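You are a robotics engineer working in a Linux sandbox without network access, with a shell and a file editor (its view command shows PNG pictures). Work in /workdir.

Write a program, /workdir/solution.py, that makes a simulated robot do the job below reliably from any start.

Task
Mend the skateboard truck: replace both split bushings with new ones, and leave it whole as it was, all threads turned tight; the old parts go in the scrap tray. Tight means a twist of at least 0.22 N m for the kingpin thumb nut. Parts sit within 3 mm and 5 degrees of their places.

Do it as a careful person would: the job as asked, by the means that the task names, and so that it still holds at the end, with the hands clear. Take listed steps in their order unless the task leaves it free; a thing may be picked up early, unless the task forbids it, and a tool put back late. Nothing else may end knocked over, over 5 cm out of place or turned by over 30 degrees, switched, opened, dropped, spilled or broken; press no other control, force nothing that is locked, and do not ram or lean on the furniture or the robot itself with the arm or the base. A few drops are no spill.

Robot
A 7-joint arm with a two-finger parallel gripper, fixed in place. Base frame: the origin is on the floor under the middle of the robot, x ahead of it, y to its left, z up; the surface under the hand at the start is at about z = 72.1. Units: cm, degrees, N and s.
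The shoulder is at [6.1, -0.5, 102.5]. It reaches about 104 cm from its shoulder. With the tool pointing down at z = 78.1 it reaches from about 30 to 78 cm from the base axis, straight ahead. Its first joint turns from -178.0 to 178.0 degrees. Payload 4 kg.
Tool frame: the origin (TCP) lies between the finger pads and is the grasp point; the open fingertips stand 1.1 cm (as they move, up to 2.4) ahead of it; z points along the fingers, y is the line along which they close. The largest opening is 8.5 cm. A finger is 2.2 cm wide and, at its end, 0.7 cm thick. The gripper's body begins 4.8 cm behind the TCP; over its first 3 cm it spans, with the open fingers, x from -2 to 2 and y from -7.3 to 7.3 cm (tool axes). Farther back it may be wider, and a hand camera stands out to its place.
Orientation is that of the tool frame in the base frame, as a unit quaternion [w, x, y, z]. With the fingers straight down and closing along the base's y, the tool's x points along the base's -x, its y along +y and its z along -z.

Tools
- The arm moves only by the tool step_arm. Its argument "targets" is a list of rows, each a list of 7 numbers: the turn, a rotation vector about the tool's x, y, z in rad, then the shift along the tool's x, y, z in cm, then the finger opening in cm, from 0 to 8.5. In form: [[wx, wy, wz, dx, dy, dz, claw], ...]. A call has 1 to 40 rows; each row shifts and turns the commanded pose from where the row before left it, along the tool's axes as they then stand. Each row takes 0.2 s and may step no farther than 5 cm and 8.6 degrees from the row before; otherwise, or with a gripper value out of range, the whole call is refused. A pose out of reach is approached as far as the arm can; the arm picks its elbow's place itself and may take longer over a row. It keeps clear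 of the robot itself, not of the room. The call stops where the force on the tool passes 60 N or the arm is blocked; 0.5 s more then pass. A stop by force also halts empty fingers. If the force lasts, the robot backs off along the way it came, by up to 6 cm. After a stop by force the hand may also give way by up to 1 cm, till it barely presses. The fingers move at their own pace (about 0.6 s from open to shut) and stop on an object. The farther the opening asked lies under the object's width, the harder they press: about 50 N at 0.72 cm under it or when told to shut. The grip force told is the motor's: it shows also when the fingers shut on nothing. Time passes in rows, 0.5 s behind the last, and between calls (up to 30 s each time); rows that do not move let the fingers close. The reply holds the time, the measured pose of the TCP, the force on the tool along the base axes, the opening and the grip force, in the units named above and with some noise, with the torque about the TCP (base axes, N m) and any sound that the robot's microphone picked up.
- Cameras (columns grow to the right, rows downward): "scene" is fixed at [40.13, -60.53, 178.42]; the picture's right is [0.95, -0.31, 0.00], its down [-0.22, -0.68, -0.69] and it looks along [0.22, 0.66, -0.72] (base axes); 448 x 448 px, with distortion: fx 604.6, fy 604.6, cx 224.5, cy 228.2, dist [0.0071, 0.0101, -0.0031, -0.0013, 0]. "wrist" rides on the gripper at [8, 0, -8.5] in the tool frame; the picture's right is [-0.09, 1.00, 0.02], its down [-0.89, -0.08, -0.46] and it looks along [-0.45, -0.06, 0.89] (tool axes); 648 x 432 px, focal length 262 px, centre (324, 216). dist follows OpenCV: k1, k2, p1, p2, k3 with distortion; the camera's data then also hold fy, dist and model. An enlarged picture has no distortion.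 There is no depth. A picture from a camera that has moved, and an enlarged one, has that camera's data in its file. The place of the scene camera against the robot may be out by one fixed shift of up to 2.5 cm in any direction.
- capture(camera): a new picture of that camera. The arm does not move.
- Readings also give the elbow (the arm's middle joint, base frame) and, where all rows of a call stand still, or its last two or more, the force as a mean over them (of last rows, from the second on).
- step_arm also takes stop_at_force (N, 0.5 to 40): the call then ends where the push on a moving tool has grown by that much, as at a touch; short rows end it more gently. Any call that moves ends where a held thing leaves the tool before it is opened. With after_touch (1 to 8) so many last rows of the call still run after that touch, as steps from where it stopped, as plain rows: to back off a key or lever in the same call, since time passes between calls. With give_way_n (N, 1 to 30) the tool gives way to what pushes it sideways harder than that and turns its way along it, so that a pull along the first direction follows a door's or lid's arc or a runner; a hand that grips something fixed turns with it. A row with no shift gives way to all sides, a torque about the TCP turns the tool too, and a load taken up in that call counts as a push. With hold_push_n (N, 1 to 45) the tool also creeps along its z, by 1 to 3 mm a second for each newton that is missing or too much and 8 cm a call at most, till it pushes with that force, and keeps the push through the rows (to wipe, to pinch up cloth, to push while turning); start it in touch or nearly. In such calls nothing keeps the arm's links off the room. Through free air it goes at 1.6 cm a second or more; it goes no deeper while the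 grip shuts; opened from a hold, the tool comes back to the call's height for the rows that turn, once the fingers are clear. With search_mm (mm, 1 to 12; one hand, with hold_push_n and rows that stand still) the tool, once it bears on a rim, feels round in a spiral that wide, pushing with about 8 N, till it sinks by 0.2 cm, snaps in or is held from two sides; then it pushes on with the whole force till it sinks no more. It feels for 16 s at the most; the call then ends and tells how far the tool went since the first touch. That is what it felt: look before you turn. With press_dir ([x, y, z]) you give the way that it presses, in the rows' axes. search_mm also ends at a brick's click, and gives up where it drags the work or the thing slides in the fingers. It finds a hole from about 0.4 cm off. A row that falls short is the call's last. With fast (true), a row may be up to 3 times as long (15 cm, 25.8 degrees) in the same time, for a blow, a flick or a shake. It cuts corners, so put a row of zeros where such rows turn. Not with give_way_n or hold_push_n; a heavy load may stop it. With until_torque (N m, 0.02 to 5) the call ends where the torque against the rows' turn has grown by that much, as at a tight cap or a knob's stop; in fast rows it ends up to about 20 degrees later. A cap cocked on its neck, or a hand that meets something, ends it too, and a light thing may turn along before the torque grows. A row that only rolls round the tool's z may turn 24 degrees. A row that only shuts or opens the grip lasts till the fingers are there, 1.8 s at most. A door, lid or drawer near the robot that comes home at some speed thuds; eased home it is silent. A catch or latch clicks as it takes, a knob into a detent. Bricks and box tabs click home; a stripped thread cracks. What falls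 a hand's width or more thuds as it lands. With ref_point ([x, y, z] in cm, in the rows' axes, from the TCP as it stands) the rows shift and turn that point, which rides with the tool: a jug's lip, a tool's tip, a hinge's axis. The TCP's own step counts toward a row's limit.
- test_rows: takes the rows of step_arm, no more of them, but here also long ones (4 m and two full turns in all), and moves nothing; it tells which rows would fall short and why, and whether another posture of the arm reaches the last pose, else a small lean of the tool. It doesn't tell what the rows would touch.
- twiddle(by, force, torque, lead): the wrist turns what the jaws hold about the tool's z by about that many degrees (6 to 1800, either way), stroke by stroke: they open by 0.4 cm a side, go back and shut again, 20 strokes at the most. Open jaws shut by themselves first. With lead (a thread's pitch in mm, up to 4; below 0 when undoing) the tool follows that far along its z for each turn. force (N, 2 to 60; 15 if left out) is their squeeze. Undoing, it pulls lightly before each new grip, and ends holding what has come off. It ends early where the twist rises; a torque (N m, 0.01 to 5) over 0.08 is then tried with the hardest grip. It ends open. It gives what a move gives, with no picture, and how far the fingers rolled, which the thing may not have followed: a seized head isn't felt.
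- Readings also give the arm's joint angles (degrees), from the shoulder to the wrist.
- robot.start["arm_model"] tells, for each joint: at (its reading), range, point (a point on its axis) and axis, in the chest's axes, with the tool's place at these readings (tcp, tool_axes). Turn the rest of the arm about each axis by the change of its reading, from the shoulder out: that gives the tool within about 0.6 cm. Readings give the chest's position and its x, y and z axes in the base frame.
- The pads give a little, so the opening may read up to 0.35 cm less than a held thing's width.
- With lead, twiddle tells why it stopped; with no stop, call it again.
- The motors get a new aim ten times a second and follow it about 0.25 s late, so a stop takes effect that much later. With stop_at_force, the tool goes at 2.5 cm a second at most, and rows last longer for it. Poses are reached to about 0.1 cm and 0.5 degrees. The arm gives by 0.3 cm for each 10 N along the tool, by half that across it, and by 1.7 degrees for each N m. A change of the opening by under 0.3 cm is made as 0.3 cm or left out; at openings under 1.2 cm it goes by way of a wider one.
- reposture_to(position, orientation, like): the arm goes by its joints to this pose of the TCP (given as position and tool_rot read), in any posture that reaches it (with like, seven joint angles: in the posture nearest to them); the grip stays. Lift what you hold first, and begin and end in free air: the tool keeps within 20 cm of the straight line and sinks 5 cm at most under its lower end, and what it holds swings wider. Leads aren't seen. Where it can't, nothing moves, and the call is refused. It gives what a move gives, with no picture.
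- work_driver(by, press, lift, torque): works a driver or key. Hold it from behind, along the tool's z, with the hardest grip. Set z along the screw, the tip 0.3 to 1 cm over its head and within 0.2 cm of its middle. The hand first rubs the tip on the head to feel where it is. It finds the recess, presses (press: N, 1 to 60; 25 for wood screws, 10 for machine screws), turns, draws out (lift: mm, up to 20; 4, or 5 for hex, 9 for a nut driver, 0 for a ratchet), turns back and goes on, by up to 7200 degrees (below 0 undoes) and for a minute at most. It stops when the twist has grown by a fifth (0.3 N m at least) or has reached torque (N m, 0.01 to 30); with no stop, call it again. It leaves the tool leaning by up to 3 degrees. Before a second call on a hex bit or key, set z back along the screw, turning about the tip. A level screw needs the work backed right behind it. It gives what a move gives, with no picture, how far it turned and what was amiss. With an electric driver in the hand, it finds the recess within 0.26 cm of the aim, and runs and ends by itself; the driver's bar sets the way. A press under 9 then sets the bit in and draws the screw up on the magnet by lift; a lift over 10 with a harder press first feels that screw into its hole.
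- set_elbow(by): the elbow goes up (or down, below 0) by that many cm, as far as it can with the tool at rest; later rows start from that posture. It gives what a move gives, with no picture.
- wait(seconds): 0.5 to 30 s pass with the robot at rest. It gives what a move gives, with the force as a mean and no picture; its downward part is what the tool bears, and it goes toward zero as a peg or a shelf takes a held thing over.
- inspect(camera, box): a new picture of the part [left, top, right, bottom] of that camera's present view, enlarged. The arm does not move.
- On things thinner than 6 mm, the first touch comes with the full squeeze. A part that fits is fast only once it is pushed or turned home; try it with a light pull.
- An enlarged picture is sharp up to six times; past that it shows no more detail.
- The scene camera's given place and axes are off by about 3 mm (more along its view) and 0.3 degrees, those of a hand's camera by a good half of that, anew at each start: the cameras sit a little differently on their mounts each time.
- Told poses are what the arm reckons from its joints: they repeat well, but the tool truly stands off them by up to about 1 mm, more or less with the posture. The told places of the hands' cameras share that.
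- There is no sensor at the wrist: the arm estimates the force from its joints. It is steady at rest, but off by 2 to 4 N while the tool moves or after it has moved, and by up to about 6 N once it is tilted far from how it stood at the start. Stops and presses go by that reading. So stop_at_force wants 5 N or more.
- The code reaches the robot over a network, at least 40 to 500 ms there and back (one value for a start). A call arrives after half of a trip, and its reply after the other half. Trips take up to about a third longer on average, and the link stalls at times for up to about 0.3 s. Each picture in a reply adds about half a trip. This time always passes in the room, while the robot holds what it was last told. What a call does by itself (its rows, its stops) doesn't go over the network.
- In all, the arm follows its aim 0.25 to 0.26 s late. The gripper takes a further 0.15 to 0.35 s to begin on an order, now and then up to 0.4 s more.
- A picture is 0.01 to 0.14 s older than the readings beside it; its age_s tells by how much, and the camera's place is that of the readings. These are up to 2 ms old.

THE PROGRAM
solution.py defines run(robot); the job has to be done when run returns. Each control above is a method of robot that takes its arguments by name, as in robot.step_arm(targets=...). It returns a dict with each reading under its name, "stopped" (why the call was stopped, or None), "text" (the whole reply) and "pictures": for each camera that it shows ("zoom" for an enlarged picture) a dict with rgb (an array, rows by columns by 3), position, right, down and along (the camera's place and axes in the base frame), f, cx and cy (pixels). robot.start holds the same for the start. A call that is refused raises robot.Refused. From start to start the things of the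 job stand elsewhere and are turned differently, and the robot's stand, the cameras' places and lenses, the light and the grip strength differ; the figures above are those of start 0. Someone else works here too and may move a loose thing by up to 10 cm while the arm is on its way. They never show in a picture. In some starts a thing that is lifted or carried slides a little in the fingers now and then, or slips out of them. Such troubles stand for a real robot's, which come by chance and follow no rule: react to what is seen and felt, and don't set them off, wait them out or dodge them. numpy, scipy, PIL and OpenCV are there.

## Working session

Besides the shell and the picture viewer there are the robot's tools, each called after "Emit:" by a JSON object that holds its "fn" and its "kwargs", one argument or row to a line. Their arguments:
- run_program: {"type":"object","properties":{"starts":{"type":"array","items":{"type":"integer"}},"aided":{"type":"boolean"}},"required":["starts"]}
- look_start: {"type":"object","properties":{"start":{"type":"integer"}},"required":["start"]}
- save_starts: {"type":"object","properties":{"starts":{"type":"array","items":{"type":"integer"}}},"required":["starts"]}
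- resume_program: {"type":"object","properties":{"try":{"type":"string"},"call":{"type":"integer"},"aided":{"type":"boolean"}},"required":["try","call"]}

Start 0 reads:
time: 0.0
position: [43.89, 23.5, 108.09]
tool_rot: [0.001, 0.001, 1.0, 0.0]
ft_force: [-0.1, 0.0, 0.1]
wrist_torque: [0.0, 0.0, 0.05]
finger_gap: 8.51
finger_force: 0.1
joint angles: [15.8, 20.2, -23.6, 77.1, 8.0, 84.3, 141.1]
elbow: [19.9, 3.33, 142.09]
chest position: [-0.02, 0.02, 102.49]
chest axes: [[1.0, -0.0001, 0.0], [0.0001, 1.0, 0.0], [0.0, 0.0, 1.0]]
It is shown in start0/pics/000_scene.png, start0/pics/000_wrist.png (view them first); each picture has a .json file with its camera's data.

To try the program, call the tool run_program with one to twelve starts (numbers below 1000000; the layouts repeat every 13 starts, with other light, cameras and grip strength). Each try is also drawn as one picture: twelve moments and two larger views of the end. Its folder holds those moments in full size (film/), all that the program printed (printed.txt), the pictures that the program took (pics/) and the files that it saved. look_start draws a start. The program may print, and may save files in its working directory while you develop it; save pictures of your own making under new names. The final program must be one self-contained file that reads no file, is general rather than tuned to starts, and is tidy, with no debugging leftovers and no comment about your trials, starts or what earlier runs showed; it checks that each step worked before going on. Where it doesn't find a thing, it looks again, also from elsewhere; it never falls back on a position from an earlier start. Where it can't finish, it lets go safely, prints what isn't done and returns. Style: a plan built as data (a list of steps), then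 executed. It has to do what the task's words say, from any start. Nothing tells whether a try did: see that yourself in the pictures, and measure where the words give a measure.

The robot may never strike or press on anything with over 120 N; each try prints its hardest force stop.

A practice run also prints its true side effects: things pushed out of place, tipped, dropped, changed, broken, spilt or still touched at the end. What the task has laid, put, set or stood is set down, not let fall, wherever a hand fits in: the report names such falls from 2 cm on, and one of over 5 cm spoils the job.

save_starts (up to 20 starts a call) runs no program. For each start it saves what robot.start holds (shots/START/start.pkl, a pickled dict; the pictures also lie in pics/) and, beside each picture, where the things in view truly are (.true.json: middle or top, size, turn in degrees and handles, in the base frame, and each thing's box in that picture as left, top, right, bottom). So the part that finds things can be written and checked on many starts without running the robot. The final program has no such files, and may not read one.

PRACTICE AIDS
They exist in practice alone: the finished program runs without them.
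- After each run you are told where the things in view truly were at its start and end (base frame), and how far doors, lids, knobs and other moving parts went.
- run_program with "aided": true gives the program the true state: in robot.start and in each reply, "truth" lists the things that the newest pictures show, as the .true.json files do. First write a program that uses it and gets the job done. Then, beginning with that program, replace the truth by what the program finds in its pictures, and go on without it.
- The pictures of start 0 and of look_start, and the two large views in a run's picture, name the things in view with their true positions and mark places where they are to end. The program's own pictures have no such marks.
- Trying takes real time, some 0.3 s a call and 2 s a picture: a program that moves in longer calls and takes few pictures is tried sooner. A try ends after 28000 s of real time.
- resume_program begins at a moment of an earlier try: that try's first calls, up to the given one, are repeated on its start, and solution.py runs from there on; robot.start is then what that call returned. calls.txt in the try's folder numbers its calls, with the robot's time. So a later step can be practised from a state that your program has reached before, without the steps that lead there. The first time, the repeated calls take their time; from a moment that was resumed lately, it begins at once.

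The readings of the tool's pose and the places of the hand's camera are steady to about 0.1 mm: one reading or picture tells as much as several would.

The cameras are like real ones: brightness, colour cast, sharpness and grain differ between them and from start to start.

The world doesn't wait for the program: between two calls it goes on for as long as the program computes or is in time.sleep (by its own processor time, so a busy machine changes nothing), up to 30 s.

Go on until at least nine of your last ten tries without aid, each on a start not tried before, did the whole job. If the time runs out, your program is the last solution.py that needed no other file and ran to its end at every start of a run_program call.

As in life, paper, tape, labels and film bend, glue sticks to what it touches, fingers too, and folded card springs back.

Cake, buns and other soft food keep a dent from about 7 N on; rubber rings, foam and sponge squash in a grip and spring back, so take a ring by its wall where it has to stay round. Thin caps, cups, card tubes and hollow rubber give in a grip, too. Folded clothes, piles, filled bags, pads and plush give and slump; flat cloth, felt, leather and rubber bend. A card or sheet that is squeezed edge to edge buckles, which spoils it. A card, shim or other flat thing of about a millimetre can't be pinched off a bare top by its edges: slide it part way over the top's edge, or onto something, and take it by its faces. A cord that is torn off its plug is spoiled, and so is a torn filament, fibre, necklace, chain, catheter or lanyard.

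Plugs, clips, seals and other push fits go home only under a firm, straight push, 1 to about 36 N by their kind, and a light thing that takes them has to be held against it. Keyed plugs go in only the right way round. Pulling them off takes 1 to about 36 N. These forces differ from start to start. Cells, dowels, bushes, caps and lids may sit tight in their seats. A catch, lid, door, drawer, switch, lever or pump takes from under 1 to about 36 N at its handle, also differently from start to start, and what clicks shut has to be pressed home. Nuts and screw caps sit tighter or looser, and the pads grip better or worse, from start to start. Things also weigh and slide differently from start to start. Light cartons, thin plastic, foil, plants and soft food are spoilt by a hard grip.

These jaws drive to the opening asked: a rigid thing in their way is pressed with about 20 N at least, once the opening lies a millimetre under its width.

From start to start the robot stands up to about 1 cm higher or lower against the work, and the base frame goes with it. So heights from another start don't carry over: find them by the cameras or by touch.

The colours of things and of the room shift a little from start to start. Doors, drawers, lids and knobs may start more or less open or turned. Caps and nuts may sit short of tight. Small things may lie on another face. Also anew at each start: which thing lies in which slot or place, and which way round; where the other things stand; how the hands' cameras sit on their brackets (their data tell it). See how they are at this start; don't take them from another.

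```bash
cd /workdir; ls -laR . | head -50; cat start0/pics/*.json; nproc; free -g; python3 -c "import cv2, scipy, numpy; print(cv2.__version__, scipy.__version__, numpy.__version__)"
```

```text
.:
total 16
drwxr-xr-x  4 agent agent 4096 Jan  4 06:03 .
drwxr-xr-x 22 root  root  4096 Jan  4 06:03 ..
drwxr-xr-x  2 agent agent 4096 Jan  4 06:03 pics
drwxr-xr-x  3 agent agent 4096 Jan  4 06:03 start0

./pics:
total 8
drwxr-xr-x 2 agent agent 4096 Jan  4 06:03 .
drwxr-xr-x 4 agent agent 4096 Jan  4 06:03 ..

./start0:
total 12
drwxr-xr-x 3 agent agent 4096 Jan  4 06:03 .
drwxr-xr-x 4 agent agent 4096 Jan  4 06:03 ..
drwxr-xr-x 2 agent agent 4096 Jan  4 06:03 pics

./start0/pics:
total 668
drwxr-xr-x 2 agent agent   4096 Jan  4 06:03 .
drwxr-xr-x 3 agent agent   4096 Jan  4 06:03 ..
-rw-r--r-- 1 agent agent    276 Jan  1  1970 000_scene.json
-rw-r--r-- 1 agent agent 288091 Jan  1  1970 000_scene.png
-rw-r--r-- 1 agent agent    197 Jan  1  1970 000_wrist.json
-rw-r--r-- 1 agent agent 374916 Jan  1  1970 000_wrist.png
{"position": [40.13, -60.53, 178.42], "right": [0.9501, -0.3119, 0.0], "down": [-0.2247, -0.6846, -0.6935], "along": [0.2163, 0.6589, -0.7205], "f": 604.6, "cx": 224.5, "cy": 228.2, "fy": 604.6, "dist": [0.0071, 0.0101, -0.0031, -0.0013, 0], "model": "radial", "age_s": 0.121}{"position": [35.89, 23.58, 116.51], "right": [0.0964, 0.9952, -0.0156], "down": [0.8854, -0.0786, 0.4583], "along": [0.4549, -0.058, -0.8886], "f": 262.0, "cx": 324.0, "cy": 216.0, "age_s": 0.037}2
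               total        used        free      shared  buff/cache   available
Mem:               3           0           3           0           0           3
Swap:              0           0           0
4.12.0 1.16.1 2.3.5
```

View /workdir/start0/pics/000_scene.png

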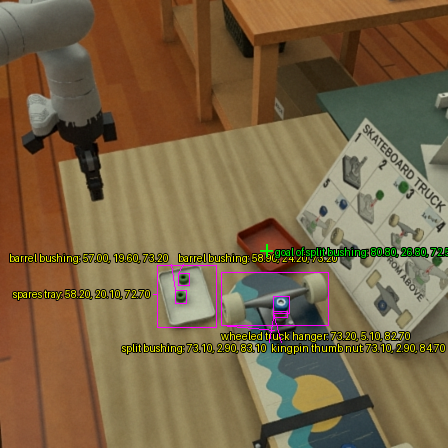

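View /workdir/start0/pics/000_wrist.png

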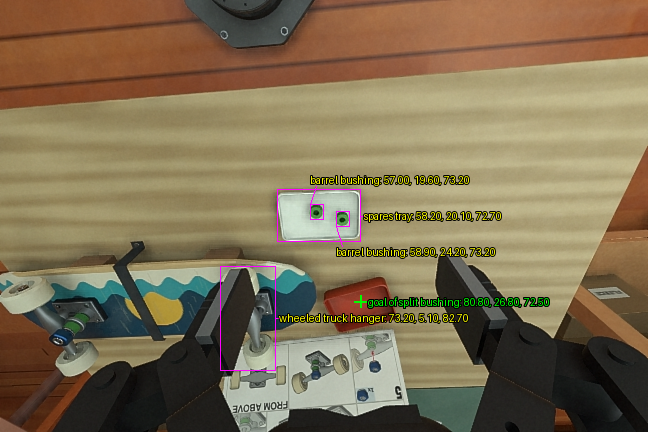

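Emit:
{"fn": "save_starts", "kwargs": {
  "starts": [0,1,2,3,4,5,6,7,8,9,10,11,12,13,14,15,16,17,18,19]
}}

```text
shots/0: start.pkl, pics/000_scene.true.json, pics/000_wrist.true.json
shots/1: start.pkl, pics/000_scene.true.json, pics/000_wrist.true.json
shots/2: start.pkl, pics/000_scene.true.json, pics/000_wrist.true.json
shots/3: start.pkl, pics/000_scene.true.json, pics/000_wrist.true.json
shots/4: start.pkl, pics/000_scene.true.json, pics/000_wrist.true.json
shots/5: start.pkl, pics/000_scene.true.json, pics/000_wrist.true.json
shots/6: start.pkl, pics/000_scene.true.json, pics/000_wrist.true.json
shots/7: start.pkl, pics/000_scene.true.json, pics/000_wrist.true.json
shots/8: start.pkl, pics/000_scene.true.json, pics/000_wrist.true.json
shots/9: start.pkl, pics/000_scene.true.json, pics/000_wrist.true.json
shots/10: start.pkl, pics/000_scene.true.json, pics/000_wrist.true.json
shots/11: start.pkl, pics/000_scene.true.json, pics/000_wrist.true.json
shots/12: start.pkl, pics/000_scene.true.json, pics/000_wrist.true.json
shots/13: start.pkl, pics/000_scene.true.json, pics/000_wrist.true.json
shots/14: start.pkl, pics/000_scene.true.json, pics/000_wrist.true.json
shots/15: start.pkl, pics/000_scene.true.json, pics/000_wrist.true.json
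shots/16: start.pkl, pics/000_scene.true.json, pics/000_wrist.true.json
shots/17: start.pkl, pics/000_scene.true.json, pics/000_wrist.true.json
shots/18: start.pkl, pics/000_scene.true.json, pics/000_wrist.true.json
shots/19: start.pkl, pics/000_scene.true.json, pics/000_wrist.true.json
```

Emit:
{"fn": "look_start", "kwargs": {
  "start": 1
}}

```text
time: 0.0
position: [14.14, 40.51, 105.79]
tool_rot: [0.0, 0.0, 1.0, 0.0]
ft_force: [0.0, 0.0, 0.0]
wrist_torque: [0.0, 0.0, 0.0]
finger_gap: 8.52
finger_force: 0.0
joint angles: [75.2, 14.7, -4.3, 87.2, 1.1, 78.2, 100.4]
elbow: [9.21, 10.11, 143.2]
chest position: [-0.01, 0.01, 102.48]
chest axes: [[1.0, -0.0004, 0.0], [0.0004, 1.0, 0.0], [0.0, 0.0, 1.0]]
pictures: runs/002_start1/pics/000_scene.png, runs/002_start1/pics/000_wrist.png
```

```bash
cd /workdir; cat shots/0/pics/000_scene.true.json; echo; cat shots/0/pics/000_wrist.true.json; echo; python3 -c "
import pickle
s=pickle.load(open('shots/0/start.pkl','rb'))
for k,v in s.items():
    if k=='pictures':
        for c,p in v.items(): print(c,{a:(b if a!='rgb' else b.shape) for a,b in p.items()})
    else: print(k,v)
"
python3 - <<'E'
from PIL import Image
ims=[Image.open(f'/workdir/shots/{i}/pics/000_scene.png') for i in range(13)]
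W=Image.new('RGB',(448*4,448*2))
for i in range(8): W.paste(ims[i],(448*(i%4),448*(i//4)))
W.save('/tmp/a.png')
W=Image.new('RGB',(448*4,448*2))
ims=[Image.open(f'/workdir/shots/{i}/pics/000_scene.png') for i in range(8,16)]
for i in range(8): W.paste(ims[i],(448*(i%4),448*(i//4)))
W.save('/tmp/b.png')
E
```

```text
{"time_s": 0.0, "things": [{"name": "barrel bushing", "centre": [58.9, 24.2, 73.2], "size": [2.4, 2.3, 1.4], "yaw": 16.0, "tilt": 0, "foot_top_z": [72.5, 73.9], "box": [178, 273, 189, 285]}, {"name": "wheeled truck hanger", "centre": [73.2, 5.1, 82.7], "size": [7.8, 20.8, 6.2], "yaw": -91.0, "tilt": 0, "foot_top_z": [79.6, 85.8], "box": [221, 272, 328, 325]}, {"name": "barrel bushing", "centre": [57.0, 19.6, 73.2], "size": [2.4, 2.3, 1.4], "yaw": -124.0, "tilt": 0, "foot_top_z": [72.5, 73.9], "box": [175, 290, 186, 303]}, {"name": "kingpin thumb nut", "centre": [73.1, 2.9, 84.7], "size": [3.2, 3.2, 1.9], "yaw": -91.0, "tilt": 0, "foot_top_z": [83.8, 85.7], "box": [273, 296, 289, 313]}, {"name": "split bushing", "centre": [73.1, 2.9, 83.1], "size": [2.4, 2.3, 1.4], "yaw": -91.0, "tilt": 0, "foot_top_z": [82.4, 83.8], "box": [273, 311, 287, 317]}, {"name": "scrap tray inside", "top": [80.8, 26.8, 72.5], "size": [12.8, 9.8], "yaw": -75.0}, {"name": "spares tray", "centre": [58.2, 20.1, 72.7], "size": [15.0, 10.0, 1.2], "yaw": -93.0, "tilt": 0, "foot_top_z": [72.1, 73.3], "box": [157, 265, 216, 327]}]}
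{"time_s": 0.0, "things": [{"name": "barrel bushing", "centre": [58.9, 24.2, 73.2], "size": [2.4, 2.3, 1.4], "yaw": 16.0, "tilt": 0, "foot_top_z": [72.5, 73.9], "box": [336, 211, 349, 226]}, {"name": "wheeled truck hanger", "centre": [73.2, 5.1, 82.7], "size": [7.8, 20.8, 6.2], "yaw": -91.0, "tilt": 0, "foot_top_z": [79.6, 85.8], "box": [220, 266, 275, 370]}, {"name": "barrel bushing", "centre": [57.0, 19.6, 73.2], "size": [2.4, 2.3, 1.4], "yaw": -124.0, "tilt": 0, "foot_top_z": [72.5, 73.9], "box": [310, 204, 323, 219]}, {"name": "kingpin thumb nut", "centre": [73.1, 2.9, 84.7], "size": [3.2, 3.2, 1.9], "yaw": -91.0, "tilt": 0, "foot_top_z": [83.8, 85.7]}, {"name": "split bushing", "centre": [73.1, 2.9, 83.1], "size": [2.4, 2.3, 1.4], "yaw": -91.0, "tilt": 0, "foot_top_z": [82.4, 83.8]}, {"name": "scrap tray inside", "top": [80.8, 26.8, 72.5], "size": [12.8, 9.8], "yaw": -75.0}, {"name": "spares tray", "centre": [58.2, 20.1, 72.7], "size": [15.0, 10.0, 1.2], "yaw": -93.0, "tilt": 0, "foot_top_z": [72.1, 73.3], "box": [277, 189, 360, 241]}]}
stopped None
text time: 0.0
position: [43.89, 23.5, 108.09]
tool_rot: [0.001, 0.001, 1.0, 0.0]
ft_force: [-0.1, 0.0, 0.1]
wrist_torque: [0.0, 0.0, 0.05]
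finger_gap: 8.51
finger_force: 0.1
joint angles: [15.8, 20.2, -23.6, 77.1, 8.0, 84.3, 141.1]
elbow: [19.9, 3.33, 142.09]
chest position: [-0.02, 0.02, 102.49]
chest axes: [[1.0, -0.0001, 0.0], [0.0001, 1.0, 0.0], [0.0, 0.0, 1.0]]
time 0.0
position [43.89, 23.5, 108.09]
tool_rot [0.001, 0.001, 1.0, 0.0]
ft_force [-0.1, 0.0, 0.1]
wrist_torque [0.0, 0.0, 0.05]
finger_gap 8.51
finger_force 0.1
joint angles [15.8, 20.2, -23.6, 77.1, 8.0, 84.3, 141.1]
elbow [19.9, 3.33, 142.09]
chest position [-0.02, 0.02, 102.49]
chest axes [[1.0, -0.0001, 0.0], [0.0001, 1.0, 0.0], [0.0, 0.0, 1.0]]
scene {'position': array([ 40.13, -60.53, 178.42]), 'right': array([ 0.9501, -0.3119,  0.    ]), 'down': array([-0.2247, -0.6846, -0.6935]), 'along': array([ 0.2163,  0.6589, -0.7205]), 'f': 604.6, 'cx': 224.5, 'cy': 228.2, 'fy': 604.6, 'dist': array([ 0.0071,  0.0101, -0.0031, -0.0013,  0.    ]), 'model': 'radial', 'age_s': 0.121, 'rgb': (448, 448, 3)}
wrist {'position': array([ 35.89,  23.58, 116.51]), 'right': array([ 0.0964,  0.9952, -0.0156]), 'down': array([ 0.8854, -0.0786,  0.4583]), 'along': array([ 0.4549, -0.058 , -0.8886]), 'f': 262.0, 'cx': 324.0, 'cy': 216.0, 'age_s': 0.037, 'rgb': (432, 648, 3)}
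arm_model {'at': [15.83, 20.17, -23.57, 77.11, 7.99, 84.25, 141.06], 'range': [[-175.0, 175.0], [-126.0, 126.0], [-175.0, 175.0], [2.0, 145.0], [-175.0, 175.0], [-117.0, 117.0], [-175.0, 175.0]], 'point': [[6.0, 0.0, -12.84], [6.15, -0.52, 0.0], [13.3, 0.85, 19.75], [19.89, 3.32, 39.58], [35.65, 16.84, 37.62], [43.84, 23.47, 36.57], [43.85, 23.5, 19.83]], 'axis': [[0.0, 0.0, 1.0], [-0.2727, 0.9621, 0.0], [-0.3317, -0.094, -0.9387], [-0.6111, 0.7795, 0.1379], [-0.7746, -0.6247, 0.0986], [-0.6278, 0.7784, -0.0004], [-0.0015, -0.0007, 1.0]], 'slides': [False, False, False, False, False, False, False], 'tcp': [43.87, 23.51, 5.62], 'tool_axes': [[-1.0, 0.001, -0.0015], [0.001, 1.0, 0.0007], [0.0015, 0.0007, -1.0]]}
```

View /tmp/a.png

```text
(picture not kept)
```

View /tmp/b.png

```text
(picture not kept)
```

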